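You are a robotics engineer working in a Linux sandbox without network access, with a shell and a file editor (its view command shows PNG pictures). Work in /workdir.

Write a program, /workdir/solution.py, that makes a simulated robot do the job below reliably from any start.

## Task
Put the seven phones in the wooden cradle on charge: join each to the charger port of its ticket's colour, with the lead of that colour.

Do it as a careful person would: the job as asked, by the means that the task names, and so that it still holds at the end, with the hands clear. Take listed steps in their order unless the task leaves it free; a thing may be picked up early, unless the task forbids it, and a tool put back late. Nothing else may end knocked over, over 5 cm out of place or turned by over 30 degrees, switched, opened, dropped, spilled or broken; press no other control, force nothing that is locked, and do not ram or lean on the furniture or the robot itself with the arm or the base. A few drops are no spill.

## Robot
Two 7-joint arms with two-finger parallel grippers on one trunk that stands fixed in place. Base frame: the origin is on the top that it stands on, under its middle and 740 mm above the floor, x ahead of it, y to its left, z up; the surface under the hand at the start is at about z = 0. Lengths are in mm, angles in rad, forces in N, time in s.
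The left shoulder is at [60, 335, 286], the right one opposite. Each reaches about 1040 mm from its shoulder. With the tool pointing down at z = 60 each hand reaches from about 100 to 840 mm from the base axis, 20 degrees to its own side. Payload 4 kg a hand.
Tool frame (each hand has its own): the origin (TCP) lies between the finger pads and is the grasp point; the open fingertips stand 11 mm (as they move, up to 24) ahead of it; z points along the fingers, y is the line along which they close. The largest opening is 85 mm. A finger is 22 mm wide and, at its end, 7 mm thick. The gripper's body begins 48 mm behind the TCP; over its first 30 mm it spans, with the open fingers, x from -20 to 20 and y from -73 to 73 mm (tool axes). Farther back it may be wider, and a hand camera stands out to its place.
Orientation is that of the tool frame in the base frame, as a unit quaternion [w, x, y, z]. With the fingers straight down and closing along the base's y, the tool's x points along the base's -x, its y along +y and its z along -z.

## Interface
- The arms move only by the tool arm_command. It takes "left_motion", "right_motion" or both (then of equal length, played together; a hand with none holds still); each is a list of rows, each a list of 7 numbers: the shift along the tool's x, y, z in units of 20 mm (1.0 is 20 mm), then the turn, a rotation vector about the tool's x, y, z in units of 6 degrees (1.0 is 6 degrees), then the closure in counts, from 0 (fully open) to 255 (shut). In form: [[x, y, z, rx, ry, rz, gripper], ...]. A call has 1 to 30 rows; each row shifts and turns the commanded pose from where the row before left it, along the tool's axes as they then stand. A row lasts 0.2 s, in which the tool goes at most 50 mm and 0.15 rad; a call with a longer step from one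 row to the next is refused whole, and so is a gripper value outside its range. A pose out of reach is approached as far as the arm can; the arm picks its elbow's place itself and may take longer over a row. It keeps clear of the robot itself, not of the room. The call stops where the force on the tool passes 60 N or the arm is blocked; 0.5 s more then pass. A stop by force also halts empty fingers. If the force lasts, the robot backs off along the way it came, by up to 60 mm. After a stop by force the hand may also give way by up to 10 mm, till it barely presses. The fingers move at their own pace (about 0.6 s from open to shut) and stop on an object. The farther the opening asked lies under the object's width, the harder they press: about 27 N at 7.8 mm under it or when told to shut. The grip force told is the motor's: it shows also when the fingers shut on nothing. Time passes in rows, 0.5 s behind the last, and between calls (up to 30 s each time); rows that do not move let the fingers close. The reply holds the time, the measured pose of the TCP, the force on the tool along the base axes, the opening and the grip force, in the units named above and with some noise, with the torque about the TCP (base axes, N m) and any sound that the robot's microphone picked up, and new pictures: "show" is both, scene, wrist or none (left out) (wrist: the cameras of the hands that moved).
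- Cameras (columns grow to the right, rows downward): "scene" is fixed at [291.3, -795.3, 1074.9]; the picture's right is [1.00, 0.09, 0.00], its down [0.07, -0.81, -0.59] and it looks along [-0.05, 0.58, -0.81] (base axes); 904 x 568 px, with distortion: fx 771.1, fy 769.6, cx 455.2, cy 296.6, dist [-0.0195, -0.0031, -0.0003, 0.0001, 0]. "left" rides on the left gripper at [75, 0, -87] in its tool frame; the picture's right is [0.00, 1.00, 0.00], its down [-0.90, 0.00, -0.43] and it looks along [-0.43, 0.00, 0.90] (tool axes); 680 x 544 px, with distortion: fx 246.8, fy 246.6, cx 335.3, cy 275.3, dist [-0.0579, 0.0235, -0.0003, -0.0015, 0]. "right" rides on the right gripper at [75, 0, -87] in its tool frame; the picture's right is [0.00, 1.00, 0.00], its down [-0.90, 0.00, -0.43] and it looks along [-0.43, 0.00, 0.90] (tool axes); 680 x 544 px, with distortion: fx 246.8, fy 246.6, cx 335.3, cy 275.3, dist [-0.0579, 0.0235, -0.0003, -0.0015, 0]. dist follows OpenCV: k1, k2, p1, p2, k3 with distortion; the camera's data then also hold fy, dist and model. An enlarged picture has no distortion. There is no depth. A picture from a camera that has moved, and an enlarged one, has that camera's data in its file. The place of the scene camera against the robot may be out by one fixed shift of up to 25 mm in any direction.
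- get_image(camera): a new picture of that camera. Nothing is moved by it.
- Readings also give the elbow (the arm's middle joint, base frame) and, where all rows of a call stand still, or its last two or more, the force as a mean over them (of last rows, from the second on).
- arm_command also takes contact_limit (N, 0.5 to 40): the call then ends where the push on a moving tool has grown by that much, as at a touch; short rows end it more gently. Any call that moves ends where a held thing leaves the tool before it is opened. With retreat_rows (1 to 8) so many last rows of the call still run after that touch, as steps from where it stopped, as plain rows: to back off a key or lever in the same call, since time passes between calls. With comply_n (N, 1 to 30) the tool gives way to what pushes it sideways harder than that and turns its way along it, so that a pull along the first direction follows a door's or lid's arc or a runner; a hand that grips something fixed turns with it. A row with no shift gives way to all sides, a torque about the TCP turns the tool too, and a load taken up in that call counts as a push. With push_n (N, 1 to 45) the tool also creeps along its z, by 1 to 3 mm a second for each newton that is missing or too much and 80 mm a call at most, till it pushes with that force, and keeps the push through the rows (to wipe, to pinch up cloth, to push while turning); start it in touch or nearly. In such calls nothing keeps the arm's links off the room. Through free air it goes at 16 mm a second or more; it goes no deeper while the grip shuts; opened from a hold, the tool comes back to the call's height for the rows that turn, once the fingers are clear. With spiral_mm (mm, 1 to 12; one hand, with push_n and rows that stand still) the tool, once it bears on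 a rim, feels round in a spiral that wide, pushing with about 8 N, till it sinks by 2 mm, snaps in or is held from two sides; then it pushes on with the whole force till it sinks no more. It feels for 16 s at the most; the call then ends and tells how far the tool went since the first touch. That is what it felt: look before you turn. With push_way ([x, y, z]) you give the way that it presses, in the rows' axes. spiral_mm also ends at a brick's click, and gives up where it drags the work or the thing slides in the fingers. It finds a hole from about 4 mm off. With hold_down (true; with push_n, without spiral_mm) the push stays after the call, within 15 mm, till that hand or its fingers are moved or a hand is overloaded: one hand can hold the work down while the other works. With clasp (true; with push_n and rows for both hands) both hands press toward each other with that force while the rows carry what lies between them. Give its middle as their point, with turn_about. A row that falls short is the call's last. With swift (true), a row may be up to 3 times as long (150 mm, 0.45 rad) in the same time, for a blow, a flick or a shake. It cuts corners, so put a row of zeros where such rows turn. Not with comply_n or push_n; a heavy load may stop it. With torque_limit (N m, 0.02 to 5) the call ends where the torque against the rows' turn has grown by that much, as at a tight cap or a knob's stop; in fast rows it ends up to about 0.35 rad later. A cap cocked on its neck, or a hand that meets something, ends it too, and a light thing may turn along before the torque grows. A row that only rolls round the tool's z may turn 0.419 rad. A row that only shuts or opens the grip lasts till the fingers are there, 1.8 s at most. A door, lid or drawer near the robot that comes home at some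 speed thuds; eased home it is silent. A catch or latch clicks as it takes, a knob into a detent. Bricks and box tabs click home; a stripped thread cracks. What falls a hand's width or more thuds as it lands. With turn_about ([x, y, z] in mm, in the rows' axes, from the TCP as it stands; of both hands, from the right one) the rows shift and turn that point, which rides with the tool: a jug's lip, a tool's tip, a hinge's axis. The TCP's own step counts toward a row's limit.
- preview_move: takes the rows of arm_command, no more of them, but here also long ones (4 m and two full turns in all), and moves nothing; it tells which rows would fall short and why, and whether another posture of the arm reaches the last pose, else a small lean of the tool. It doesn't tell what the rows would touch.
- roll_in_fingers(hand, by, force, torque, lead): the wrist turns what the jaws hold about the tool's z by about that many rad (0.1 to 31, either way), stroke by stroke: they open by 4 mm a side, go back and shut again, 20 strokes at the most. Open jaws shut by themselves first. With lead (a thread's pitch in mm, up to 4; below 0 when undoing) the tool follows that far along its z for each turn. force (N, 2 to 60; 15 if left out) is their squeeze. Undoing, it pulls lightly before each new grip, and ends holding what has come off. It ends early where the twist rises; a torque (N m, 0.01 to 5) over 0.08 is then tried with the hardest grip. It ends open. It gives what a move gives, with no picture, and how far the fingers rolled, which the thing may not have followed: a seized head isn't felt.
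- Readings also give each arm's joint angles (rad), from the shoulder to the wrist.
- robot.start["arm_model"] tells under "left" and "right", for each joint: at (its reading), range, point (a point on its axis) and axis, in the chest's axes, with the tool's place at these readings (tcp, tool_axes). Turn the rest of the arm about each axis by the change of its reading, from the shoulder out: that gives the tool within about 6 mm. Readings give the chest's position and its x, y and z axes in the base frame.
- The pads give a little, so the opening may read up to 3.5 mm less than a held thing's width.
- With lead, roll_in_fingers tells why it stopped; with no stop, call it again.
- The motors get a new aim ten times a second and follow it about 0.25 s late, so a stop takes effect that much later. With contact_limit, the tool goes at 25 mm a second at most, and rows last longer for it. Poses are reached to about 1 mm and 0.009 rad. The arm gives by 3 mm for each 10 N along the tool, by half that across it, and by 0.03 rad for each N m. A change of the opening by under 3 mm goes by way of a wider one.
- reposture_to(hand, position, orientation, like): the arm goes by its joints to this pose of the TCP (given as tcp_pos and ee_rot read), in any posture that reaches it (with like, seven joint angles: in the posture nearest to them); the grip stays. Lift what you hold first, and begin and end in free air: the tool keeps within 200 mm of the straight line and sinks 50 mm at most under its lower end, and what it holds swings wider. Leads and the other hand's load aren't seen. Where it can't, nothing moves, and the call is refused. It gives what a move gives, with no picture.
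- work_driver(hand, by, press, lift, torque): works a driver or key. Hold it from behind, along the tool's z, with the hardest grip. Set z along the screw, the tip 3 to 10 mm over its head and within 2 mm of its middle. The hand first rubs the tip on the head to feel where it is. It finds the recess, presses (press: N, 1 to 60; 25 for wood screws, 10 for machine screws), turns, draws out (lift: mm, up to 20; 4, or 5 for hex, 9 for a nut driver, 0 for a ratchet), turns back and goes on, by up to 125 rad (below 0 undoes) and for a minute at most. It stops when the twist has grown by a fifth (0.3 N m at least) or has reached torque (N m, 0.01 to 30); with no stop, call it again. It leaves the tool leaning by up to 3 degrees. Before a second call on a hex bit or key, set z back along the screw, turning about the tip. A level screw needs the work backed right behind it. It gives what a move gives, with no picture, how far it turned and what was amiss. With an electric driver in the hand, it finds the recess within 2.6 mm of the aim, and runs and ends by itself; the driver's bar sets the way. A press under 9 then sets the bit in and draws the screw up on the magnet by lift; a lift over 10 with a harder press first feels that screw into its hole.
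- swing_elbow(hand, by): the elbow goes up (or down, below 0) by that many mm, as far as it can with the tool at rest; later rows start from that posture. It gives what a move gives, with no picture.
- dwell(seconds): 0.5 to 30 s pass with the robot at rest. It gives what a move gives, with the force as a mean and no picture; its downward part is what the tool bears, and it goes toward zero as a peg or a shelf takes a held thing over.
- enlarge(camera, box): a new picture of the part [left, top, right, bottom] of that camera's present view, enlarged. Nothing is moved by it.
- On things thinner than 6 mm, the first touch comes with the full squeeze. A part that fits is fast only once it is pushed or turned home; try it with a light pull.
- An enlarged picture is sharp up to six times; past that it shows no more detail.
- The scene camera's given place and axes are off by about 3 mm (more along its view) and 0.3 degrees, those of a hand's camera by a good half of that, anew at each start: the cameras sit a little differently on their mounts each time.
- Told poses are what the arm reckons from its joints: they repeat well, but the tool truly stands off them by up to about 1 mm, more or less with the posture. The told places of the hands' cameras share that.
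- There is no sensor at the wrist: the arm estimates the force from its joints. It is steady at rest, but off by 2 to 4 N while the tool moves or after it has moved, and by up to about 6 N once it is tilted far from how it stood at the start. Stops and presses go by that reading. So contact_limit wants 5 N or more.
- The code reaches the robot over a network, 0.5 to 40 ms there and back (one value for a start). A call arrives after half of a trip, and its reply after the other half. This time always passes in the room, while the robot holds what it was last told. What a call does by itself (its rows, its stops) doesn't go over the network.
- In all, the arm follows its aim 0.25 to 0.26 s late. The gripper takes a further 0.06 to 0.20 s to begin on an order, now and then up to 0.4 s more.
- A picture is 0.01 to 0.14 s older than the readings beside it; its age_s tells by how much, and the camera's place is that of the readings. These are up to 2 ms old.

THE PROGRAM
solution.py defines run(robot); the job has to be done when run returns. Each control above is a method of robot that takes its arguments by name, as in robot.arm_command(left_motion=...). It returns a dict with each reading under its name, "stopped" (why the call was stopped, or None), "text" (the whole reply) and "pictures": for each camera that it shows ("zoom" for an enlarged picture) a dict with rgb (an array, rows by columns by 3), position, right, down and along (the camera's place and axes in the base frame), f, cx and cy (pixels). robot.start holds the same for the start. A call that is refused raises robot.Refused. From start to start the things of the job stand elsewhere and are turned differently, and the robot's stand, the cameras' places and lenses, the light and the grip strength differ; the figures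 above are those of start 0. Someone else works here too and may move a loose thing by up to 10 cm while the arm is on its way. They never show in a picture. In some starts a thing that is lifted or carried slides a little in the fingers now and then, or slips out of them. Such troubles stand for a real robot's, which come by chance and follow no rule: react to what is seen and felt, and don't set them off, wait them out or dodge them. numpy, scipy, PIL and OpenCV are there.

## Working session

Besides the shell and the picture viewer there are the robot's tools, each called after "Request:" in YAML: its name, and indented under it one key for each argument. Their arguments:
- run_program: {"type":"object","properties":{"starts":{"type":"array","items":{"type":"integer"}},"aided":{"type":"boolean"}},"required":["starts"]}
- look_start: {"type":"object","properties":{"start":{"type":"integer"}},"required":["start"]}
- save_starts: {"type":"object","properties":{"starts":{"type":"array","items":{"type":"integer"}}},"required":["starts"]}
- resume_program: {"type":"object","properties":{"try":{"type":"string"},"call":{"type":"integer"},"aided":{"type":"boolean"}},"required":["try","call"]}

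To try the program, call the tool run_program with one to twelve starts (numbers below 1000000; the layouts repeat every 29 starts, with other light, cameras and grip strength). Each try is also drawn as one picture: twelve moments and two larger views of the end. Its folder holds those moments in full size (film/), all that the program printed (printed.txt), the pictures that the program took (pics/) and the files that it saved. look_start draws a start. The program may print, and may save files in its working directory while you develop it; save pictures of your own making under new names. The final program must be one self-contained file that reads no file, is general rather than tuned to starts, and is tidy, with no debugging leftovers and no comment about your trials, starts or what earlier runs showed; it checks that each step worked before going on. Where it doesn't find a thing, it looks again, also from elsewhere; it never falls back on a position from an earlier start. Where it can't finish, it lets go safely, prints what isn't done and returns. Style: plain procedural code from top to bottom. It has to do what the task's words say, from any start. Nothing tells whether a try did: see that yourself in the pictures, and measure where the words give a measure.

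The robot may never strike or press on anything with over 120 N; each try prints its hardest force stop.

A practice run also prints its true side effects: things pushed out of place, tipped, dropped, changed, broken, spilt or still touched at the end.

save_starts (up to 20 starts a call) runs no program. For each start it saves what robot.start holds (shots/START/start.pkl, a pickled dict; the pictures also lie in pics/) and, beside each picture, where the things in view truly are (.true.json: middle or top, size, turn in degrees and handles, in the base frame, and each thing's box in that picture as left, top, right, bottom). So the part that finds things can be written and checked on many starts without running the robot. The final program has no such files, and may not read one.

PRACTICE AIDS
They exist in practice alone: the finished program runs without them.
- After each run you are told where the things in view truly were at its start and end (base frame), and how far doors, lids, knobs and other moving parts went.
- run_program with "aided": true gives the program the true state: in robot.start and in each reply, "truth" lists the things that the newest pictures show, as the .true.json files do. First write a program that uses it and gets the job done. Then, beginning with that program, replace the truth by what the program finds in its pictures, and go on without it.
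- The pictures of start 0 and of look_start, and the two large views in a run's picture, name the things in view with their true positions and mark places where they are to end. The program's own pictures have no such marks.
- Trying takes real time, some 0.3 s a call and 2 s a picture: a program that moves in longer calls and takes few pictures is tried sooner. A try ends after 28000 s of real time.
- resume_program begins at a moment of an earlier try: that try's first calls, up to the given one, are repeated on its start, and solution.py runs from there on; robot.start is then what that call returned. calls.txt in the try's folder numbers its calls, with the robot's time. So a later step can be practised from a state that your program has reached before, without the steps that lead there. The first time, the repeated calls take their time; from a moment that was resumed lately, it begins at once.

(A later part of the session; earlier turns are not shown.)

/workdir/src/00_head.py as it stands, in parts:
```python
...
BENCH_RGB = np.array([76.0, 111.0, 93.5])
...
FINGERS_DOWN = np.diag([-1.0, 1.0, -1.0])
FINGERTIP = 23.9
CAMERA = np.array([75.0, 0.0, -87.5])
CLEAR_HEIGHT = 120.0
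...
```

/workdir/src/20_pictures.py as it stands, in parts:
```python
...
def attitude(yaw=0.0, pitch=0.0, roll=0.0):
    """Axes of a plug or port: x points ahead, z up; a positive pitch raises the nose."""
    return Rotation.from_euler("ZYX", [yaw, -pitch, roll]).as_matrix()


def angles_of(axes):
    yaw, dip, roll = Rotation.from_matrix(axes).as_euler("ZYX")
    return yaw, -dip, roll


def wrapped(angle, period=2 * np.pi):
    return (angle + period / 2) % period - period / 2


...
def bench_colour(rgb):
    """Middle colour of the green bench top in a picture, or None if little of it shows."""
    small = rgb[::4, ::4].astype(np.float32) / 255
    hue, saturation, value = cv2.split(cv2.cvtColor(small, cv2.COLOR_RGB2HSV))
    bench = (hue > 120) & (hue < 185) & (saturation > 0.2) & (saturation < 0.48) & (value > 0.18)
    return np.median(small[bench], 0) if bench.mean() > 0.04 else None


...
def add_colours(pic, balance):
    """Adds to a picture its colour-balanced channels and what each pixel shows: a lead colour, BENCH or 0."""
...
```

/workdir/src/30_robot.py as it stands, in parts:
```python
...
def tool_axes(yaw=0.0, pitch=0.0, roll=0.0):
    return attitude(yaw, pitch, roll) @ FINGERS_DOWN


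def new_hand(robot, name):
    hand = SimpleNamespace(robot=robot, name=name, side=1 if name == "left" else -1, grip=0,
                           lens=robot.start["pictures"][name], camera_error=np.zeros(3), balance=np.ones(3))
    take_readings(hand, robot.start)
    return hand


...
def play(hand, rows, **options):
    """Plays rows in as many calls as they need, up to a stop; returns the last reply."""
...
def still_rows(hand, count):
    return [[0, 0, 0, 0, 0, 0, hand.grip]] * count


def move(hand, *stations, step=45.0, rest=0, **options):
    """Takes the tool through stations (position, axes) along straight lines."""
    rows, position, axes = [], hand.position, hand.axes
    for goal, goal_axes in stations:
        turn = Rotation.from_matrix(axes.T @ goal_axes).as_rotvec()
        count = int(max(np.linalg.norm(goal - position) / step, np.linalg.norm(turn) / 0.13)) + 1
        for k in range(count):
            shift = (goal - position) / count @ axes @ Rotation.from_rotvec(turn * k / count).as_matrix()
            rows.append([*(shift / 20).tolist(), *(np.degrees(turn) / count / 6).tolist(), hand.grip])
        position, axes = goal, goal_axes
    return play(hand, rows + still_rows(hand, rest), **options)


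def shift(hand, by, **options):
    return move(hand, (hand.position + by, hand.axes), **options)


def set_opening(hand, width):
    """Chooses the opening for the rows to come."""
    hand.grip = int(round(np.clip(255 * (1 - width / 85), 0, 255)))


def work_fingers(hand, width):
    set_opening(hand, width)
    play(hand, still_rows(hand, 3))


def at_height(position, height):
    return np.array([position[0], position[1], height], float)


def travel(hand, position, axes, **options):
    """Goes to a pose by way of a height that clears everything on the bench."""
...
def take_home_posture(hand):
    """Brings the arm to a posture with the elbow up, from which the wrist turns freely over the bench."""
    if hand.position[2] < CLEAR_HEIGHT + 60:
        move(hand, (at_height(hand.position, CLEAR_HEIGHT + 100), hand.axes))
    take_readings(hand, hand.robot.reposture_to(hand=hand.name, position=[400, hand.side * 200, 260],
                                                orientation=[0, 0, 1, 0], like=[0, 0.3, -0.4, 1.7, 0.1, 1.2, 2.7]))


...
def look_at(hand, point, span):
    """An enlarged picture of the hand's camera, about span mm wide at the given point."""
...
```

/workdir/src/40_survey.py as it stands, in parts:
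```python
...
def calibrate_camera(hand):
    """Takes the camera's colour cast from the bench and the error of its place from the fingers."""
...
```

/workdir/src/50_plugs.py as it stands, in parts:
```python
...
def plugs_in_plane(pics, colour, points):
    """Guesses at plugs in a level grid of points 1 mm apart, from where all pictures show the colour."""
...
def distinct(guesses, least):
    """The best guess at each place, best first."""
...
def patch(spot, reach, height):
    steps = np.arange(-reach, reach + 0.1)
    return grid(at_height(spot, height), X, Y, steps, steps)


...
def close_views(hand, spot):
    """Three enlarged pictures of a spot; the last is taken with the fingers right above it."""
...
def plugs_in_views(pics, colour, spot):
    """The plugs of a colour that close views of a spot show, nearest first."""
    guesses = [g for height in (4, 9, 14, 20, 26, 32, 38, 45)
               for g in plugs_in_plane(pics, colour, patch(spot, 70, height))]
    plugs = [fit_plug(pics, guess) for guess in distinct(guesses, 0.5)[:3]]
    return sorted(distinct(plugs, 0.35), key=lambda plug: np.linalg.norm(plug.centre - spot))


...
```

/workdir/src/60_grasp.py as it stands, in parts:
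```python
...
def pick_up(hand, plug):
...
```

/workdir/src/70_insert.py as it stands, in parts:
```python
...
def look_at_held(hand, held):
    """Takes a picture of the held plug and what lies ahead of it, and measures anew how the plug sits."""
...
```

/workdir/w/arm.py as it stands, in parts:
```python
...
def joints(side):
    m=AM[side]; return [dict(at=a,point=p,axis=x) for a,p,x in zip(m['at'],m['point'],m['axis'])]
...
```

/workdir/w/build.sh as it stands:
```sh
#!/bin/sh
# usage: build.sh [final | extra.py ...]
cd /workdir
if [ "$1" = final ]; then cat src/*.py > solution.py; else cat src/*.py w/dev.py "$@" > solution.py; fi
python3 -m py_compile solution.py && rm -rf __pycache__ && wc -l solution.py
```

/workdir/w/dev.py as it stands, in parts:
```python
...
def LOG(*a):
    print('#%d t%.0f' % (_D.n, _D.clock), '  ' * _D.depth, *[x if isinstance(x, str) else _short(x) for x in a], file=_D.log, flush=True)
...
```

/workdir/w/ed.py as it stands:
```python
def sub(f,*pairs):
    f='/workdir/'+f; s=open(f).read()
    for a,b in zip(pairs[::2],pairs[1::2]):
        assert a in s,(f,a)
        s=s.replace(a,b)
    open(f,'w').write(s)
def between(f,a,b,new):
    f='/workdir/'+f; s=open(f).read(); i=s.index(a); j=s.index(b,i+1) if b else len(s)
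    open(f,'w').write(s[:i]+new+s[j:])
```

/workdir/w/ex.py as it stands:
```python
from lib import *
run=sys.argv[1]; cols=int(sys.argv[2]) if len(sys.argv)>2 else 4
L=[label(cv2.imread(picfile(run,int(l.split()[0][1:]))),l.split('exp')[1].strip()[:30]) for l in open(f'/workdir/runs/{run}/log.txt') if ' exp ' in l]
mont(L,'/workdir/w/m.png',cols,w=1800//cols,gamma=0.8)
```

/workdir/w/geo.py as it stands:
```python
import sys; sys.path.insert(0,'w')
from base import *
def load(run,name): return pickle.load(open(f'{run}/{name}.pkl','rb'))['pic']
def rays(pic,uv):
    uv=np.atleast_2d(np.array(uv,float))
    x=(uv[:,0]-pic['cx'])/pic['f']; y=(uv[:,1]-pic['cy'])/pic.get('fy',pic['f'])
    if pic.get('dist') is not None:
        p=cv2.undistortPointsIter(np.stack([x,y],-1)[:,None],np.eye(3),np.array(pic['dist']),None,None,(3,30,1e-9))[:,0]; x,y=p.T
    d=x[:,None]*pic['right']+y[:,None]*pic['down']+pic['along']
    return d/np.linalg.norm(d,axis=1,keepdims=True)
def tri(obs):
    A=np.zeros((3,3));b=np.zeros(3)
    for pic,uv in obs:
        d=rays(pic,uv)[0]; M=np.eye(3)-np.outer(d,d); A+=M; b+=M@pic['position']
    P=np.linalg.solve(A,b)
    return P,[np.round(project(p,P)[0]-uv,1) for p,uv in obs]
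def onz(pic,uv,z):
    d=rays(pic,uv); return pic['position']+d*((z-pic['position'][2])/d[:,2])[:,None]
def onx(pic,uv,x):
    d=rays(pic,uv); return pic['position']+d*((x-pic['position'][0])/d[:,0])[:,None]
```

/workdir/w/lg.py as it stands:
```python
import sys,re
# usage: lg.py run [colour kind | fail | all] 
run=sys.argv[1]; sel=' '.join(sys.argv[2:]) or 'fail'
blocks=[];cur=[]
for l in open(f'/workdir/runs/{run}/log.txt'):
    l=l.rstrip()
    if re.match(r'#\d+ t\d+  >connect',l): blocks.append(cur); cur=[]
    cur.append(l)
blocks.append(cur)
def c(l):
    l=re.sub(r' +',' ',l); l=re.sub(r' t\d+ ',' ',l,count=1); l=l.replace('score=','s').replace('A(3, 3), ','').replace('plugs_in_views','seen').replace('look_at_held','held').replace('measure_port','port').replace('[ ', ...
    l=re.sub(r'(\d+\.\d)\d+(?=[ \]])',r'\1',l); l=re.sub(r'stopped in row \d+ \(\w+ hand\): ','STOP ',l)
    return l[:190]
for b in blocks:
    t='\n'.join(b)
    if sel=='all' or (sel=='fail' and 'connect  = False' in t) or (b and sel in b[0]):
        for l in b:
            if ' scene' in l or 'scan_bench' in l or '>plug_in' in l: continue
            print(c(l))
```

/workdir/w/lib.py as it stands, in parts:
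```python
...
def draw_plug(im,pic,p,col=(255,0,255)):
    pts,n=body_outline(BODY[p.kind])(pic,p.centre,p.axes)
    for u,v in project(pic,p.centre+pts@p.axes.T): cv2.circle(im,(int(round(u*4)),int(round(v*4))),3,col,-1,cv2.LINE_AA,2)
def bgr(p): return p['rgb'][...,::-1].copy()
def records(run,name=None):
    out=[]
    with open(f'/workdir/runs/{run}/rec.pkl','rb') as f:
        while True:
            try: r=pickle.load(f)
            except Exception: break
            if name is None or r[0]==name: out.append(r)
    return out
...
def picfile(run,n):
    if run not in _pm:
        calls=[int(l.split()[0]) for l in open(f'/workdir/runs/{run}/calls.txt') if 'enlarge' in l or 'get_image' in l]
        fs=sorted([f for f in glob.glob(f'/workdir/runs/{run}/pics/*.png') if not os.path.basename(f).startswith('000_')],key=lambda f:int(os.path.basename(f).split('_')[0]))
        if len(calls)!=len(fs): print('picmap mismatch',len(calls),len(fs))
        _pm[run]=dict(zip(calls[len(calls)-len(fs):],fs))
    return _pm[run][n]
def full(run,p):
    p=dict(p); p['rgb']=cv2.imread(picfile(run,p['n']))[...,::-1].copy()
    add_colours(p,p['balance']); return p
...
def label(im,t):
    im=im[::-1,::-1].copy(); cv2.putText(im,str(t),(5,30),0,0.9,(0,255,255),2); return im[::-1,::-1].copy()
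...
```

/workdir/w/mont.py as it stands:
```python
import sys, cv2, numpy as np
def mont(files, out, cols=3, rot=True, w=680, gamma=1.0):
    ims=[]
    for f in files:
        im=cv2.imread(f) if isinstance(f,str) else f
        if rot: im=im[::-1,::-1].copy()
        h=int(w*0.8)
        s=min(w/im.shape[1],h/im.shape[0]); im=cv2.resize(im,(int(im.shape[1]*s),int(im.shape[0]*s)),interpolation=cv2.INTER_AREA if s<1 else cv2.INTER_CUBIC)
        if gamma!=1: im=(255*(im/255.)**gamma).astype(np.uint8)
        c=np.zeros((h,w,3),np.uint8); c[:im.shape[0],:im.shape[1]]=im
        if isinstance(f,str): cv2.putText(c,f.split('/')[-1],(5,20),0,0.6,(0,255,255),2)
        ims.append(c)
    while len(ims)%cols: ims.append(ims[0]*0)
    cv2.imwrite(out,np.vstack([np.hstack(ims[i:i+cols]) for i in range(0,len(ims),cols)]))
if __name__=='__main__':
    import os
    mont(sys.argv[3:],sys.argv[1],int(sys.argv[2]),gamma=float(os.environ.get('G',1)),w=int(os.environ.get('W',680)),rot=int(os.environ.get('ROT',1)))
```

View /workdir/w/m.png

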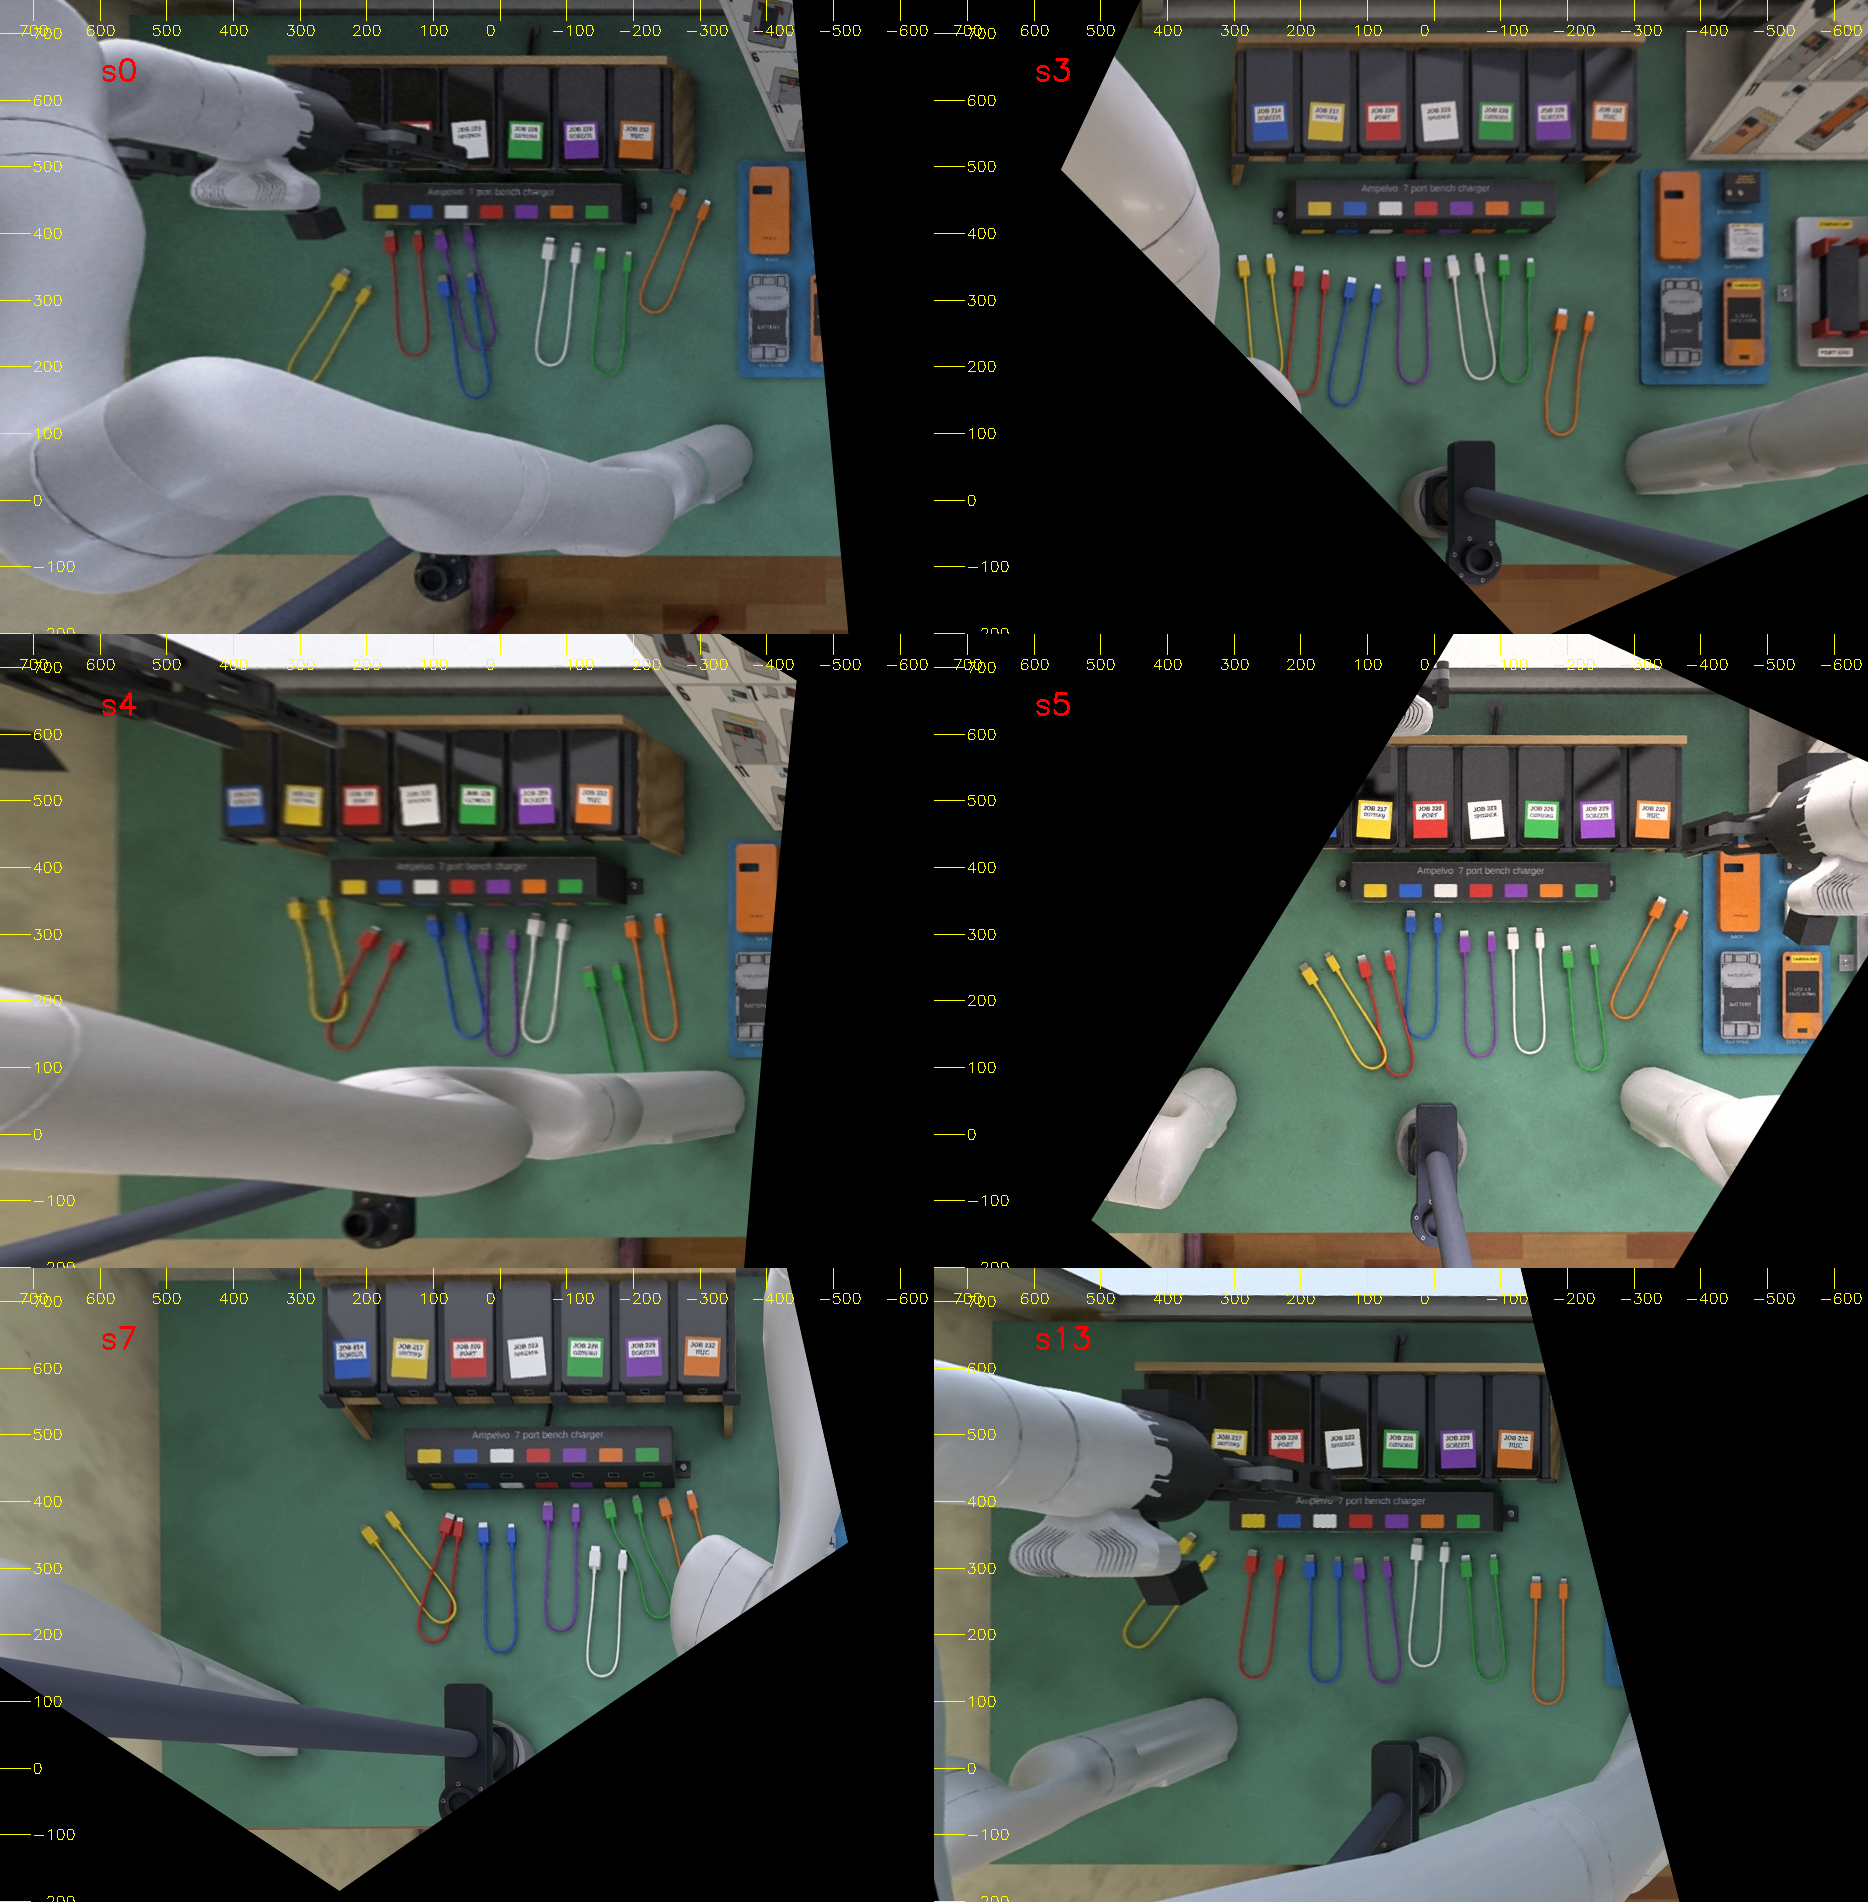

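```bash
cd /workdir
python3 - <<'E'
import sys; sys.path.insert(0,'w')
from ed import *
sub('src/30_robot.py','''    hand = SimpleNamespace(robot=robot, name=name, side=1 if name == "left" else -1, grip=0,
''','''    side = 1 if name == "left" else -1
    hand = SimpleNamespace(robot=robot, name=name, side=side, shoulder=SHOULDER * (1, side, 1), grip=0,
''')
between('src/30_robot.py','def move(','def shift(','''def wrist_angles(hand, axes, about=1.9):
    """Yaw, pitch and roll of the tool; the wrist turns far outward and little inward, so the yaw is counted so."""
    yaw, pitch, roll = angles_of(axes @ FINGERS_DOWN)
    return np.array([hand.side * (about + wrapped(hand.side * yaw - about)), pitch, roll])


def move(hand, *stations, step=45.0, rest=0, **options):
    """Takes the tool through stations (position, axes) along straight lines."""
    rows, position, axes = [], hand.position, hand.axes
    angles = wrist_angles(hand, axes, 2.6 - hand.joints[6])
    for goal, goal_axes in stations:
        goal_angles = wrist_angles(hand, goal_axes)
        count = int(max(np.linalg.norm(goal - position) / step, np.linalg.norm(goal_angles - angles) / 0.125)) + 1
        stride = (goal - position) / count
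        for angles_now in np.linspace(angles, goal_angles, count + 1)[1:]:
            turn = Rotation.from_matrix(axes.T @ tool_axes(*angles_now)).as_rotvec()
            rows.append([*(stride @ axes / 20).tolist(), *(np.degrees(turn) / 6).tolist(), hand.grip])
            axes = tool_axes(*angles_now)
        position, angles = goal, goal_angles
    return play(hand, rows + still_rows(hand, rest), **options)


def in_reach(hand, position, axes=FINGERS_DOWN):
    return np.linalg.norm(position - WRIST * axes[:, 2] - hand.shoulder) < REACH


def leaning(hand, position, axes):
    """A station at the position, with the tool tilted as far as the arm needs to get there."""
    hinge = np.cross(position - hand.shoulder, Z)
    for tilt in np.arange(0, 0.8, 0.05):
        tilted = Rotation.from_rotvec(tilt * hinge / np.linalg.norm(hinge)).as_matrix() @ axes
        if in_reach(hand, position, tilted):
            break
    return position, tilted


''')
sub('src/00_head.py','FINGERTIP = 23.9\n','SHOULDER = np.array([60.0, 335.0, 286.0])\nREACH, WRIST = 722.0, 305.0\nFINGERTIP = 23.9\n')
E
cat > w/x3.py <<'E'
def views2(hand, spot, yaw):
    set_opening(hand, 85); pics=[]
    for off in ((65, 50, 0), (65, -50, 0), (0, 0, 0)):
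        o = np.array(off, float) - (65*X if abs(yaw) > 1 and off[0] else 0)
        travel(hand, at_height(spot + attitude(yaw) @ o, 120), tool_axes(yaw), rest=1); pics.append(look_at(hand, spot, 150))
    return pics
def yaw_allowed(hand, spot, yaw): return yaw
def _run(robot):
    L, R = [new_hand(robot, n) for n in ("left", "right")]
    for h in (L, R): take_home_posture(h)
    calibrate_camera(L)
    job = SimpleNamespace(hands=[L, R])
    spot = np.array([348., 281, 4])
    p = [p for p in plugs_in_views(close_views(L, spot), 'yellow', spot) if p.kind == 'wide'][0]
    travel(R, np.array([230., -20, 230]), tool_axes(1.2, 0.8)) if False else None
    move(R, (np.array([250., -20, 230]), tool_axes(1.15, 0.9)))
    held = pick_up(L, p)
    def pic(t='', c=(330., 350, 120), span=640): look_at(R, np.array(c), span); LOG('exp', t, L.position)
    def own(t='', c=None, span=400): look_at(L, at_height(L.position + L.axes @ (70, 0, 0), 0), span); LOG('exp', t, L.position)
    def go(x, y, z, yaw=0, **k): move(L, (np.array([x, y, z], float), tool_axes(yaw)), **k)
    go(330, 281, 390, step=35, rest=0); pic('hang', (330, 300, 200))
    go(515, 510, 390, 1.57); pic('hang', (480, 450, 200), 600)
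    move(L, (np.array([515, 540, 300.]), tool_axes(1.57)), (np.array([515, 500, 110.]), tool_axes(1.57)), (np.array([515, 500, 26.]), tool_axes(1.57)), step=30)
    LOG('elbow', np.array(L.joints))
    work_fingers(L, 24); go(515, 500, 250, 1.57, rest=1); own('slot')
    spot = np.array([515., 503, 4])
    p = [p for p in plugs_in_views(views2(L, spot, 1.57), 'yellow', spot) if p.kind == 'wide'][0]
    held = pick_up(L, p)
    go(515, 500, 390, 1.57, step=35); go(400, 330, 390); go(400, 330, 300); go(355, 330, 120, step=30, rest=1); pic('laid', (300, 330, 40), 420)
    for dy in (50, 100, 140):
        go(355, 330 + dy, 120, step=20); go(380, 330 + dy, 47, step=20, rest=3); pic('lag%d' % dy, (300, 350, 20), 420); go(355, 330 + dy, 120, step=20)
    go(355, 430, 390, step=35); go(400, 450, 300); go(355, 450, 120, step=30, rest=1)
    for dy in (-100, -150):
        go(355, 450 + dy, 120, step=20); go(380, 450 + dy, 47, step=20, rest=3); pic('lag%d' % dy, (300, 350, 20), 420); go(355, 450 + dy, 120, step=20)
    go(400, 400, 390, step=35, rest=3); work_fingers(L, 30); go(400, 400, 300, rest=3); own('drop', span=500)
E
w/build.sh w/x3.py
```

```text
889 solution.py
```

Request:
run_program:
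  starts: [3]

```text
start 3: the program ran to its end; ended at 87 s after 65 calls; force stops 0; side effects: none; picture: runs/015_start3/film.png
truly, at the start (base frame, mm): blue charging lead middle [217.0, 124.0, 2.0]; blue wide plug middle [315.0, 125.0, 4.0], turned -101.0 degrees; blue narrow plug middle [306.0, 86.0, 4.0], turned -101.0 degrees; yellow charging lead middle [255.0, 251.0, 2.0]; yellow wide plug middle [348.0, 281.0, 4.0], turned -84.0 degrees; yellow narrow plug middle [351.0, 241.0, 4.0], turned -84.0 degrees; red charging lead middle [234.0, 190.0, 2.0]; red wide plug middle [331.0, 201.0, 4.0], turned -95.0 degrees; red narrow plug middle [326.0, 161.0, 4.0], turned -95.0 degrees; white charging lead middle [255.0, -62.0, 2.0]; white wide plug middle [346.0, -27.0, 4.0], turned -81.0 degrees; white narrow plug middle [351.0, -67.0, 4.0], turned -81.0 degrees; green charging lead middle [250.0, -120.0, 2.0]; green wide plug middle [347.0, -102.0, 4.0], turned -90.0 degrees; green narrow plug middle [343.0, -142.0, 4.0], turned -92.0 degrees; purple charging lead middle [250.0, 30.0, 2.0]
truly, at the end (base frame, mm): blue charging lead middle [217.0, 124.0, 2.0]; blue wide plug middle [315.0, 125.0, 4.0], turned -101.0 degrees; blue narrow plug middle [306.0, 86.0, 4.0], turned -101.0 degrees; yellow charging lead middle [305.0, 474.0, 2.0]; yellow wide plug middle [383.0, 403.0, 4.0], turned -152.0 degrees; yellow narrow plug middle [274.0, 368.0, 4.0], turned 179.0 degrees; red charging lead middle [234.0, 190.0, 2.0]; red wide plug middle [331.0, 201.0, 4.0], turned -95.0 degrees; red narrow plug middle [326.0, 161.0, 4.0], turned -95.0 degrees; white charging lead middle [255.0, -62.0, 2.0]; white wide plug middle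 [346.0, -27.0, 4.0], turned -81.0 degrees; white narrow plug middle [351.0, -67.0, 4.0], turned -81.0 degrees; green charging lead middle [250.0, -120.0, 2.0]; green wide plug middle [347.0, -102.0, 4.0], turned -90.0 degrees; green narrow plug middle [343.0, -142.0, 4.0], turned -92.0 degrees; purple charging lead middle [250.0, 30.0, 2.0]
```

```bash
cd /workdir; python3 w/lg.py 015_start3 all | cut -c1-170; python3 w/ex.py 015_start3 4
```

```text
#4 fit_fingers = ([1.1 3.4 0.0], 0.92)
#10 seen = (<yellow wide [347.4 281.6 4.2] ypr[6.3 -1.2 -1.9] s0.71>, <yellow narrow [352.0 242. 3.5] ypr[6.3 -0.6 -3.3] s0.76>)
#13 move left [344.8 281.7 24.9] F [-0.4 -0.6 1.] w 22.70
#15 pick_up left <yellow wide [347.4 281.6 4.2] ypr[6.3 -1.2 -1.9] s0.71> = <yellow wide [-2.5 -0. 20.9] ypr[0. -0. 0.]>
#17 exp hang [330. 280.5 390.1]
#19 exp hang [516.3 509.3 389.1]
#20 elbow A(7,)
#23 exp slot [514.6 499.2 250.3]
#29 seen = (<yellow wide [514.1 503.2 3.7] ypr[83.5 -1.4 -0.5] s0.73>, <yellow narrow [575.3 491.4 2.5] ypr[74.9 0.7 -2.9] s0.63>)
#31 move left [513. 500.2 24.8] F [1. 0.2 0.4] w 22.70
#33 pick_up left <yellow wide [514.1 503.2 3.7] ypr[83.5 -1.4 -0.5] s0.73> = <yellow wide [-3.1 -0. 20.8] ypr[0. -0. 0.]>
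#38 exp laid [355. 329.3 119.5]
#41 exp lag50 [379. 379.8 47.6]
#43 ELBOW [151.9 504. 657.9] [355.3 429.5 119.5]
#44 ELBOW [232.1 522. 618.1] [379.8 431. 47.4]
#45 exp lag100 [379.8 431. 47.4]
#46 ELBOW [151.9 504. 657.7] [355. 429.7 120.1]
#47 ELBOW [134.8 542.9 640.8] [355.4 470. 120.]
#48 ELBOW [205.1 570.1 598.9] [379.6 469.4 47.1]
#49 exp lag140 [379.6 469.4 47.1]
#50 ELBOW [134.8 544. 640.1] [355.1 470.1 119.9]
#51 ELBOW [64.8 536.3 652.9] [355.3 429.4 389.8]
#52 ELBOW [109.9 570. 628.] [400.6 449.7 300.4]
#53 move left [380.7 450.8 221.9] F [-0.1 -0.9 0.6] w 15.9 the left upper arm leant on something, up to 64 N | STOP the arm was blocked (upper arm on something outside)
#53 ELBOW [112. 584. 618.] [380.7 450.8 221.9]
#54 move left [353.9 348.5 120.3] F [0.7 0.8 2.7] w 15.9 the left upper arm leant on something, up to 10 N
#54 ELBOW [199.9 557.1 612.] [353.9 348.5 120.3]
#55 ELBOW [274. 554.1 570.7] [380.6 350. 47.2]
#56 exp lag-100 [380.6 350. 47.2]
#57 ELBOW [200.1 553.1 615.1] [354.4 350.8 120.4]
#58 ELBOW [234.1 517.1 619.9] [355.8 299. 119.7]
#59 ELBOW [304. 508. 578.9] [380.1 300.6 47.1]
#60 exp lag-150 [380.1 300.6 47.1]
#61 ELBOW [232.1 513.1 623.8] [354.6 299.9 119.5]
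#62 ELBOW [123.1 537.9 645.9] [400.4 400.8 389.7]
#63 move left [400.4 400.8 389.7] F [0.3 -1.3 2.2] w 30.0 heard: thud
#63 ELBOW [123.1 537.9 645.9] [400.4 400.8 389.7]
#64 ELBOW [129.9 559. 632.1] [399.9 400. 299.9]
#65 exp drop [399.9 400. 299.9]
#65 END real 127.9 cpu 4.59
```

View /workdir/w/m.png

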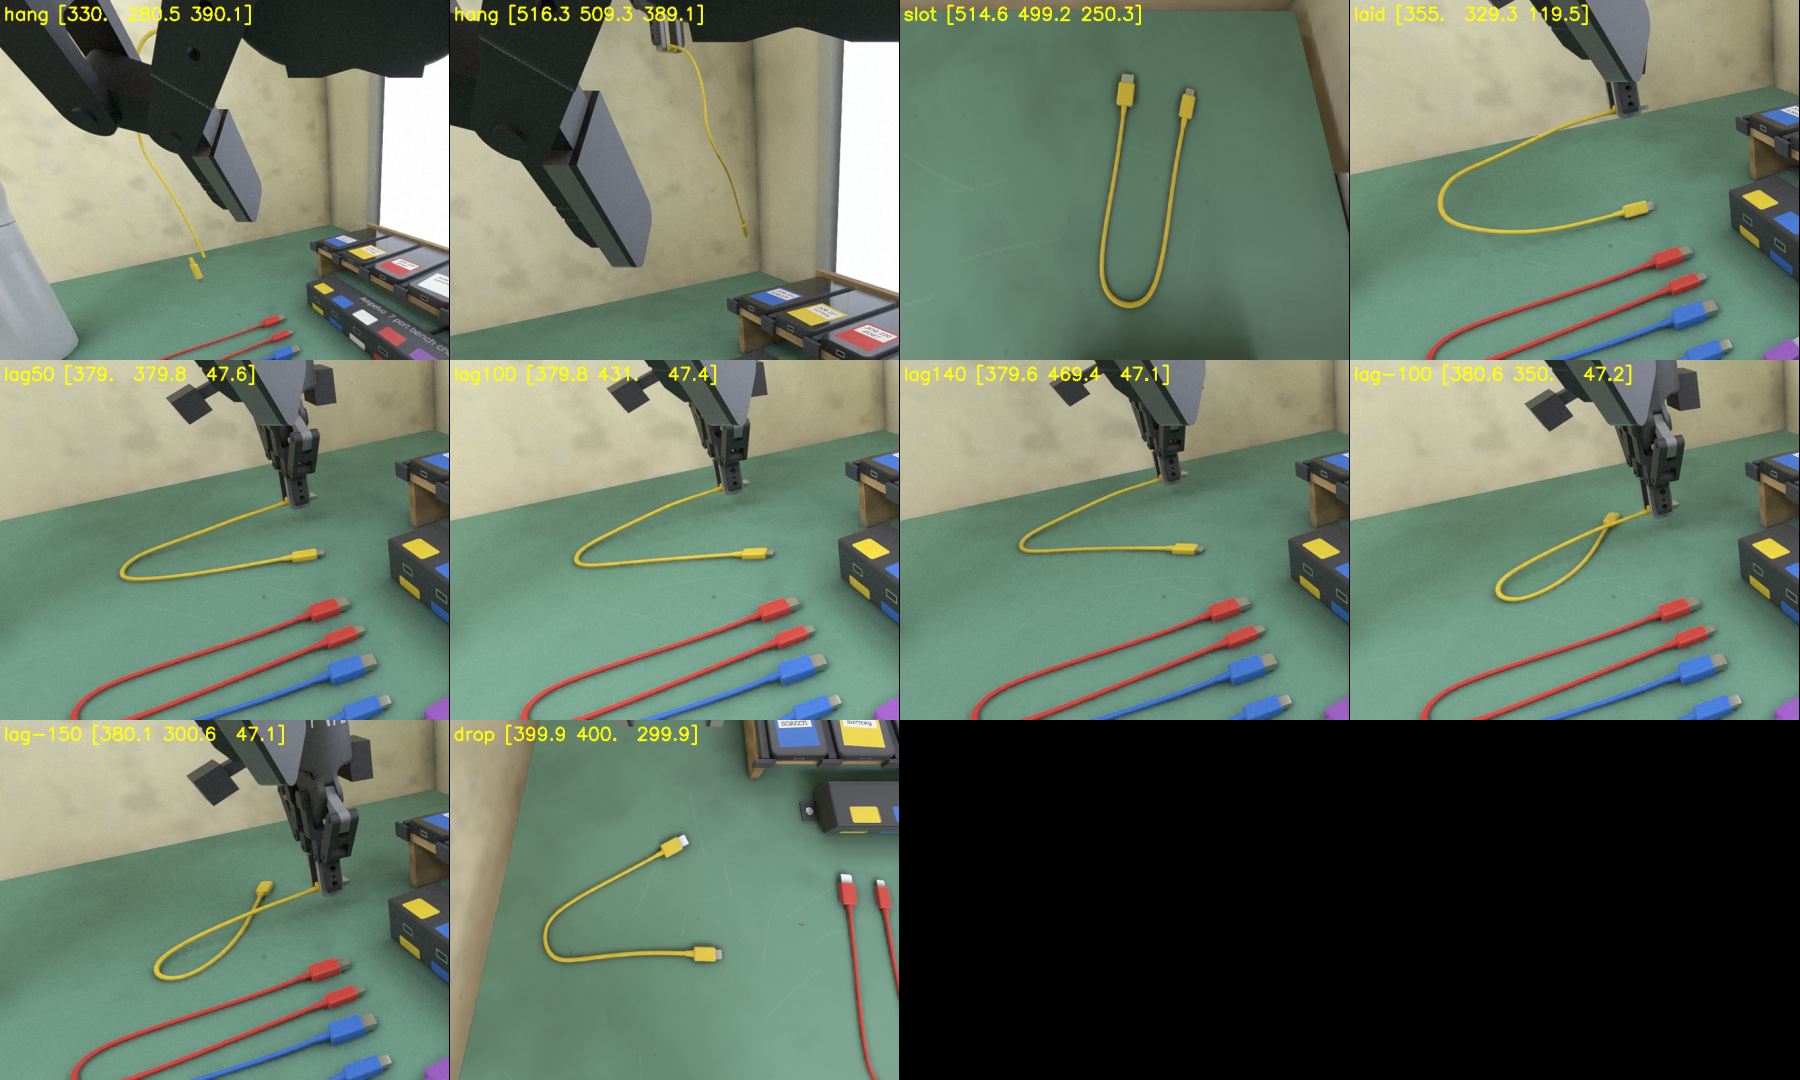

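```bash
cd /workdir; cat >> w/lib.py <<'E'
def rawpic(run,n,bal=None):
    f=picfile(run,n); j=json.load(open(f[:-4]+'.json')); p={k:(np.array(v) if isinstance(v,list) else v) for k,v in j.items()}
    p['rgb']=cv2.imread(f)[...,::-1].copy(); b=bench_colour(p['rgb'])
    add_colours(p,BENCH_RGB/BENCH_RGB[1]*b[1]/b if bal is None else bal); return p
E
cat runs/015_start3/pics/$(ls runs/015_start3/pics | grep json | tail -1); cat > w/t12.py <<'E'
from lib import *
run='015_start3'
for n in (38,41,45,49,56,60):
    p=rawpic(run,n)
    g=distinct(plugs_in_plane([p],'yellow',patch(np.array([330,370,0.]),150,3)),0.3)
    print(n,[(q.kind,q.centre,round(np.degrees(angles_of(q.axes)[0])),round(q.score,2)) for q in g[:2]])
E
python3 w/t12.py; cat w/arm.py | head -70
```

```text
{"position": [324.5, 400.3, 387.4], "right": [-0.0006, 1.0, -0.0031], "down": [0.9038, 0.0019, 0.4282], "along": [0.4282, -0.0024, -0.9037], "f": 463.3, "cx": 333.9, "cy": 493.1, "age_s": 0.044}38 [('narrow', array([211., 509.,   3.]), 54, np.float64(0.89)), ('narrow', array([278., 311.,   3.]), -24, np.float64(0.75))]
41 [('narrow', array([376., 434.,   3.]), 6, np.float64(0.89)), ('narrow', array([339., 429.,   3.]), -174, np.float64(0.83))]
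45 [('narrow', array([375., 490.,   3.]), 12, np.float64(0.88)), ('narrow', array([343., 483.,   3.]), -168, np.float64(0.86))]
49 [('narrow', array([311., 511.,   3.]), 30, np.float64(0.91)), ('narrow', array([287., 497.,   3.]), -150, np.float64(0.85))]
56 [('narrow', array([379., 400.,   3.]), 6, np.float64(0.89)), ('narrow', array([304., 384.,   3.]), -162, np.float64(0.78))]
60 [('wide', array([340., 379.,   3.]), 60, np.float64(0.97)), ('narrow', array([379., 346.,   3.]), 6, np.float64(0.86))]
from lib import *
from scipy.optimize import least_squares
S0=pickle.load(open('/workdir/shots/3/start.pkl','rb')); AM=S0['arm_model']
def joints(side):
    m=AM[side]; return [dict(at=a,point=p,axis=x) for a,p,x in zip(m['at'],m['point'],m['axis'])]
def fk(side,q):
    m=AM[side]; J=joints(side); R=np.eye(3); t=np.zeros(3); pts=[]
    for j,a in zip(J,q):
        p=np.array(j['point'],float); r=Rotation.from_rotvec(np.array(j['axis'],float)*(a-j['at'])).as_matrix()
        pts.append(R@p+t); t=t+R@(p-r@p); R=R@r
    ta=m['tool_axes']; ta=np.array([ta[k] for k in 'xyz']).T if isinstance(ta,dict) else np.array(ta).T
    c=np.array([0,0,285.8])
    return R@np.array(m['tcp'],float)+t+c, R@ta, np.array(pts)+c
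def ik(side,p,R,ey,q0=None):
    q0=np.array([j['at'] for j in joints(side)]) if q0 is None else q0
    def res(q):
        a,b,pts=fk(side,q); return np.r_[a-p,300*Rotation.from_matrix(b.T@R).as_rotvec(),pts[3][1]-ey,0.01*(q-q0)]
    r=least_squares(res,q0); return r.x,np.abs(r.fun[:7]).max(),fk(side,r.x)[2][3]
if __name__=='__main__':
    for sd in ('left','right'): print(S0[sd+'_tcp_pos'],fk(sd,S0[sd+'_joint angles'])[0],S0[sd+'_joint angles'],S0[sd+'_elbow'])
    for p,yaw in [((360,300,120),0),((228,330,240),0.3),((411,326,120),0),((344,281,25),0.1),((300,400,25),0),((300,400,25),0.5),((300,200,240),0),((380,180,50),0),((380,50,50),0),((455,305,95),0)]:
        print(p,yaw,[(ey,round(ik('left',np.array(p,float),tool_axes(yaw),ey)[0][6],2)) for ey in (250,335,400,450,500,550)])
```

```bash
cd /workdir; cat > w/t12.py <<'E'
from lib import *
run='015_start3'
def tab(p,u,v,z=3):
    u,v=679-u*680/450,544-v*680/450
    d=p['along']+(u-p['cx'])/p['f']*p['right']+(v-p['cy'])/p['f']*p['down']
    return p['position']+d*(z-p['position'][2])/d[2]
for n,w,(u,v),(a,b) in ((38,(355,330),(287,209),(250,215)),(41,(379,380),(305,196),(270,202)),(45,(380,431),(305,193),(270,195)),(49,(380,470),(287,189),(250,189)),(56,(380,350),(260,160),(245,185)),(60,(380,300),(265,167),(255,190))):
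    p=rawpic(run,n); c=tab(p,u,v); d=c-tab(p,a,b)
    print(n,w,c,'rel',c[:2]-w,'yaw',np.degrees(np.arctan2(d[1],d[0])))
E
python3 w/t12.py
```

```text
38 (355, 330) [341.6  301.81   3.  ] rel [-13.4  -28.19] yaw -19.435466672884793
41 (379, 380) [353.33 298.34   3.  ] rel [-25.67 -81.66] yaw -18.264852656884095
45 (380, 431) [355.57 304.02   3.  ] rel [ -24.43 -126.98] yaw -32.245188307823064
49 (380, 470) [344.47 323.08   3.  ] rel [ -35.53 -146.92] yaw -38.97578261861851
56 (380, 350) [344.72 406.59   3.  ] rel [-35.28  56.59] yaw 58.21478649051089
60 (380, 300) [343.36 385.74   3.  ] rel [-36.64  85.74] yaw 61.52067154807669
```

```bash
cd /workdir; ls runs; cat > w/t13.py <<'E'
from lib import *
L=[]
for run in sorted(os.listdir('runs')):
    if not run.startswith(('011','012','013')): continue
    prev=None
    for name,n0,n1,a,r in records(run):
        if name=='pick_up' and r is not None: prev=r; first=True
        if name=='plug_in':
            h=a[1]
        if name=='look_at_held' and first:
            first=False
            pic=full(run,r); hand=a[0]; held=a[1]
            hand.position=pic['tcp']; hand.axes=pic['tool']
            import builtins
            look_at=lambda *x: pic
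            c0=held.centre.copy(); look_at_held(hand,held)
            print(run,n1,held.colour,held.kind,(held.centre-c0).round(1),np.degrees(angles_of(FINGERS_DOWN@held.axes)[1]).round(1),round(held.score,2))
            if held.colour=='white':
                im=bgr(pic); draw_plug(im,pic,SimpleNamespace(kind=held.kind,centre=hand.position+hand.axes@held.centre,axes=hand.axes@held.axes)); L.append(label(im,run+' %d'%n1))
mont(L[:12],'w/m.png',4,w=450)
E
python3 w/t13.py | awk '{printf "%s | ", $0} NR%2==0 {print ""}' | sed 's/_start/_/g; s/  */ /g'
```

```text
003_start0
004_start0
005_start0
006_start0
007_start0
008_start0
008_start11
008_start12
008_start20
008_start22
008_start7
010_start0
010_start36
010_start40
010_start44
010_start51
010_start67
011_start13
011_start3
012_start14
013_start1
013_start13
013_start3
013_start4
014_start3
015_start3Traceback (most recent call last):
  File "/workdir/w/t13.py", line 13, in <module>
    hand.position=pic['tcp']; hand.axes=pic['tool']
                                        ~~~^^^^^^^^
KeyError: 'tool'
```

View /workdir/w/m.png

```text
The path /workdir/w/m.png does not exist. Please provide a valid path.
```

```bash
cd /workdir; sed -i "s/('011','012','013')/('013',)/" w/t13.py; python3 w/t13.py | awk '{printf "%s | ", $0} NR%2==0 {print ""}' | sed 's/013_start/s/g; s/  */ /g'
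```

```text
Traceback (most recent call last):
  File "/workdir/w/t13.py", line 16, in <module>
    c0=held.centre.copy(); look_at_held(hand,held)
                           ~~~~~~~~~~~~^^^^^^^^^^^
  File "/workdir/src/70_insert.py", line 7, in look_at_held
    pic = look_at(hand, hand.position + hand.axes @ (held.centre - 9 * X), 66)
  File "/workdir/src/30_robot.py", line 125, in look_at
    view = dict(hand.lens, position=hand.position + hand.axes @ (CAMERA - hand.camera_error),
                ^^^^^^^^^
AttributeError: 'types.SimpleNamespace' object has no attribute 'lens'
```

View /workdir/w/m.png

```text
The path /workdir/w/m.png does not exist. Please provide a valid path.
```

```bash
cd /workdir; sed -i "s/            look_at=lambda \*x: pic/            look_at_held.__globals__['look_at']=lambda *x: pic/" w/t13.py; python3 w/t13.py | awk '{printf "%s | ", $0} NR%2==0 {print ""}' | sed 's/013_start/s/g; s/  */ /g'
```

```text
s1 39 yellow wide [ 0.1 -0.4 0. ] -0.9 0.68 | s1 57 yellow narrow [-0.6 -0.2 0. ] 1.1 0.64 | 
s1 196 red narrow [-0.3 0.1 0. ] 1.9 0.7 | s1 214 white wide [-4. 1.1 -0. ] -4.4 0.45 | 
s1 375 purple narrow [-0.1 -0.1 -0. ] 1.3 0.49 | s1 395 green wide [ 0.1 -0.4 0. ] -1.4 0.49 | 
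s1 427 green narrow [-0.1 -0.3 0. ] 0.8 0.6 | s1 445 orange wide [ 1. -0.3 -0. ] -1.3 0.53 | 
s1 489 orange narrow [-0.4 -0.1 -0. ] 1.0 0.49 | s13 39 yellow wide [ 0.1 -0.6 0. ] -1.4 0.65 | 
s13 59 blue wide [-0.2 -0.3 0. ] -1.6 0.74 | s13 77 red wide [-1.2 -0.5 0. ] -0.5 0.66 | 
s13 95 white wide [-5. 0.6 -0. ] -13.1 0.35 | s13 149 white wide [-0.5 0.7 -0. ] 11.2 0.57 | 
s13 171 purple wide [ 0.5 -0.4 0. ] -2.9 0.66 | s13 192 green wide [ 0.5 -0.5 -0. ] 0.1 0.68 | 
s13 210 orange wide [ 0.1 -0.3 -0. ] 0.6 0.49 | s13 446 green narrow [-0. -0.1 -0. ] 2.9 0.45 | 
s13 466 orange narrow [-0.1 0.2 -0. ] 1.7 0.53 | s3 39 yellow wide [-0.5 -0.1 0. ] 0.1 0.75 | 
s3 57 yellow narrow [-1.8 0.3 0. ] -2.5 0.73 | s3 77 blue wide [-0.2 -0.4 0. ] -0.7 0.75 | 
s3 214 white wide [-0.5 -0.1 0. ] 9.1 0.46 | s3 273 white wide [-9.6 -0.4 -0. ] -10.7 0.36 | 
s3 335 white narrow [-3.8 -0.3 -0. ] 10.1 0.47 | s3 421 purple wide [0.7 0.2 0. ] -1.3 0.67 | 
s3 484 green wide [-0.1 0. 0. ] -1.3 0.64 | s3 502 green narrow [-0.3 -0.2 0. ] 0.4 0.59 | 
s3 520 orange wide [-0. -0.1 0. ] -0.2 0.68 | s3 538 orange narrow [-1.1 0.7 0. ] 1.2 0.67 | 
s4 39 yellow wide [-0. -0.1 0. ] -0.4 0.74 | s4 57 blue wide [-0.7 -0.6 -0. ] 0.6 0.74 | 
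s4 75 red wide [-0.5 -0.1 -0. ] -1.9 0.72 | s4 94 white wide [-4.3 -0.6 -0. ] 4.7 0.42 | 
s4 159 white wide [-4.4 -0.3 -0. ] 6.4 0.4 | s4 221 purple wide [-0.5 -0.4 0. ] -0.1 0.67 | 
s4 239 green wide [-0. -0.3 0. ] 0.3 0.7 | s4 297 yellow narrow [ 0.1 -0.5 0. ] -1.1 0.66 | 
s4 353 red narrow [0.1 0.6 0. ] -5.2 0.59 | s4 493 orange narrow [ 0.9 0.6 -0. ] -2.6 0.54 | 
```

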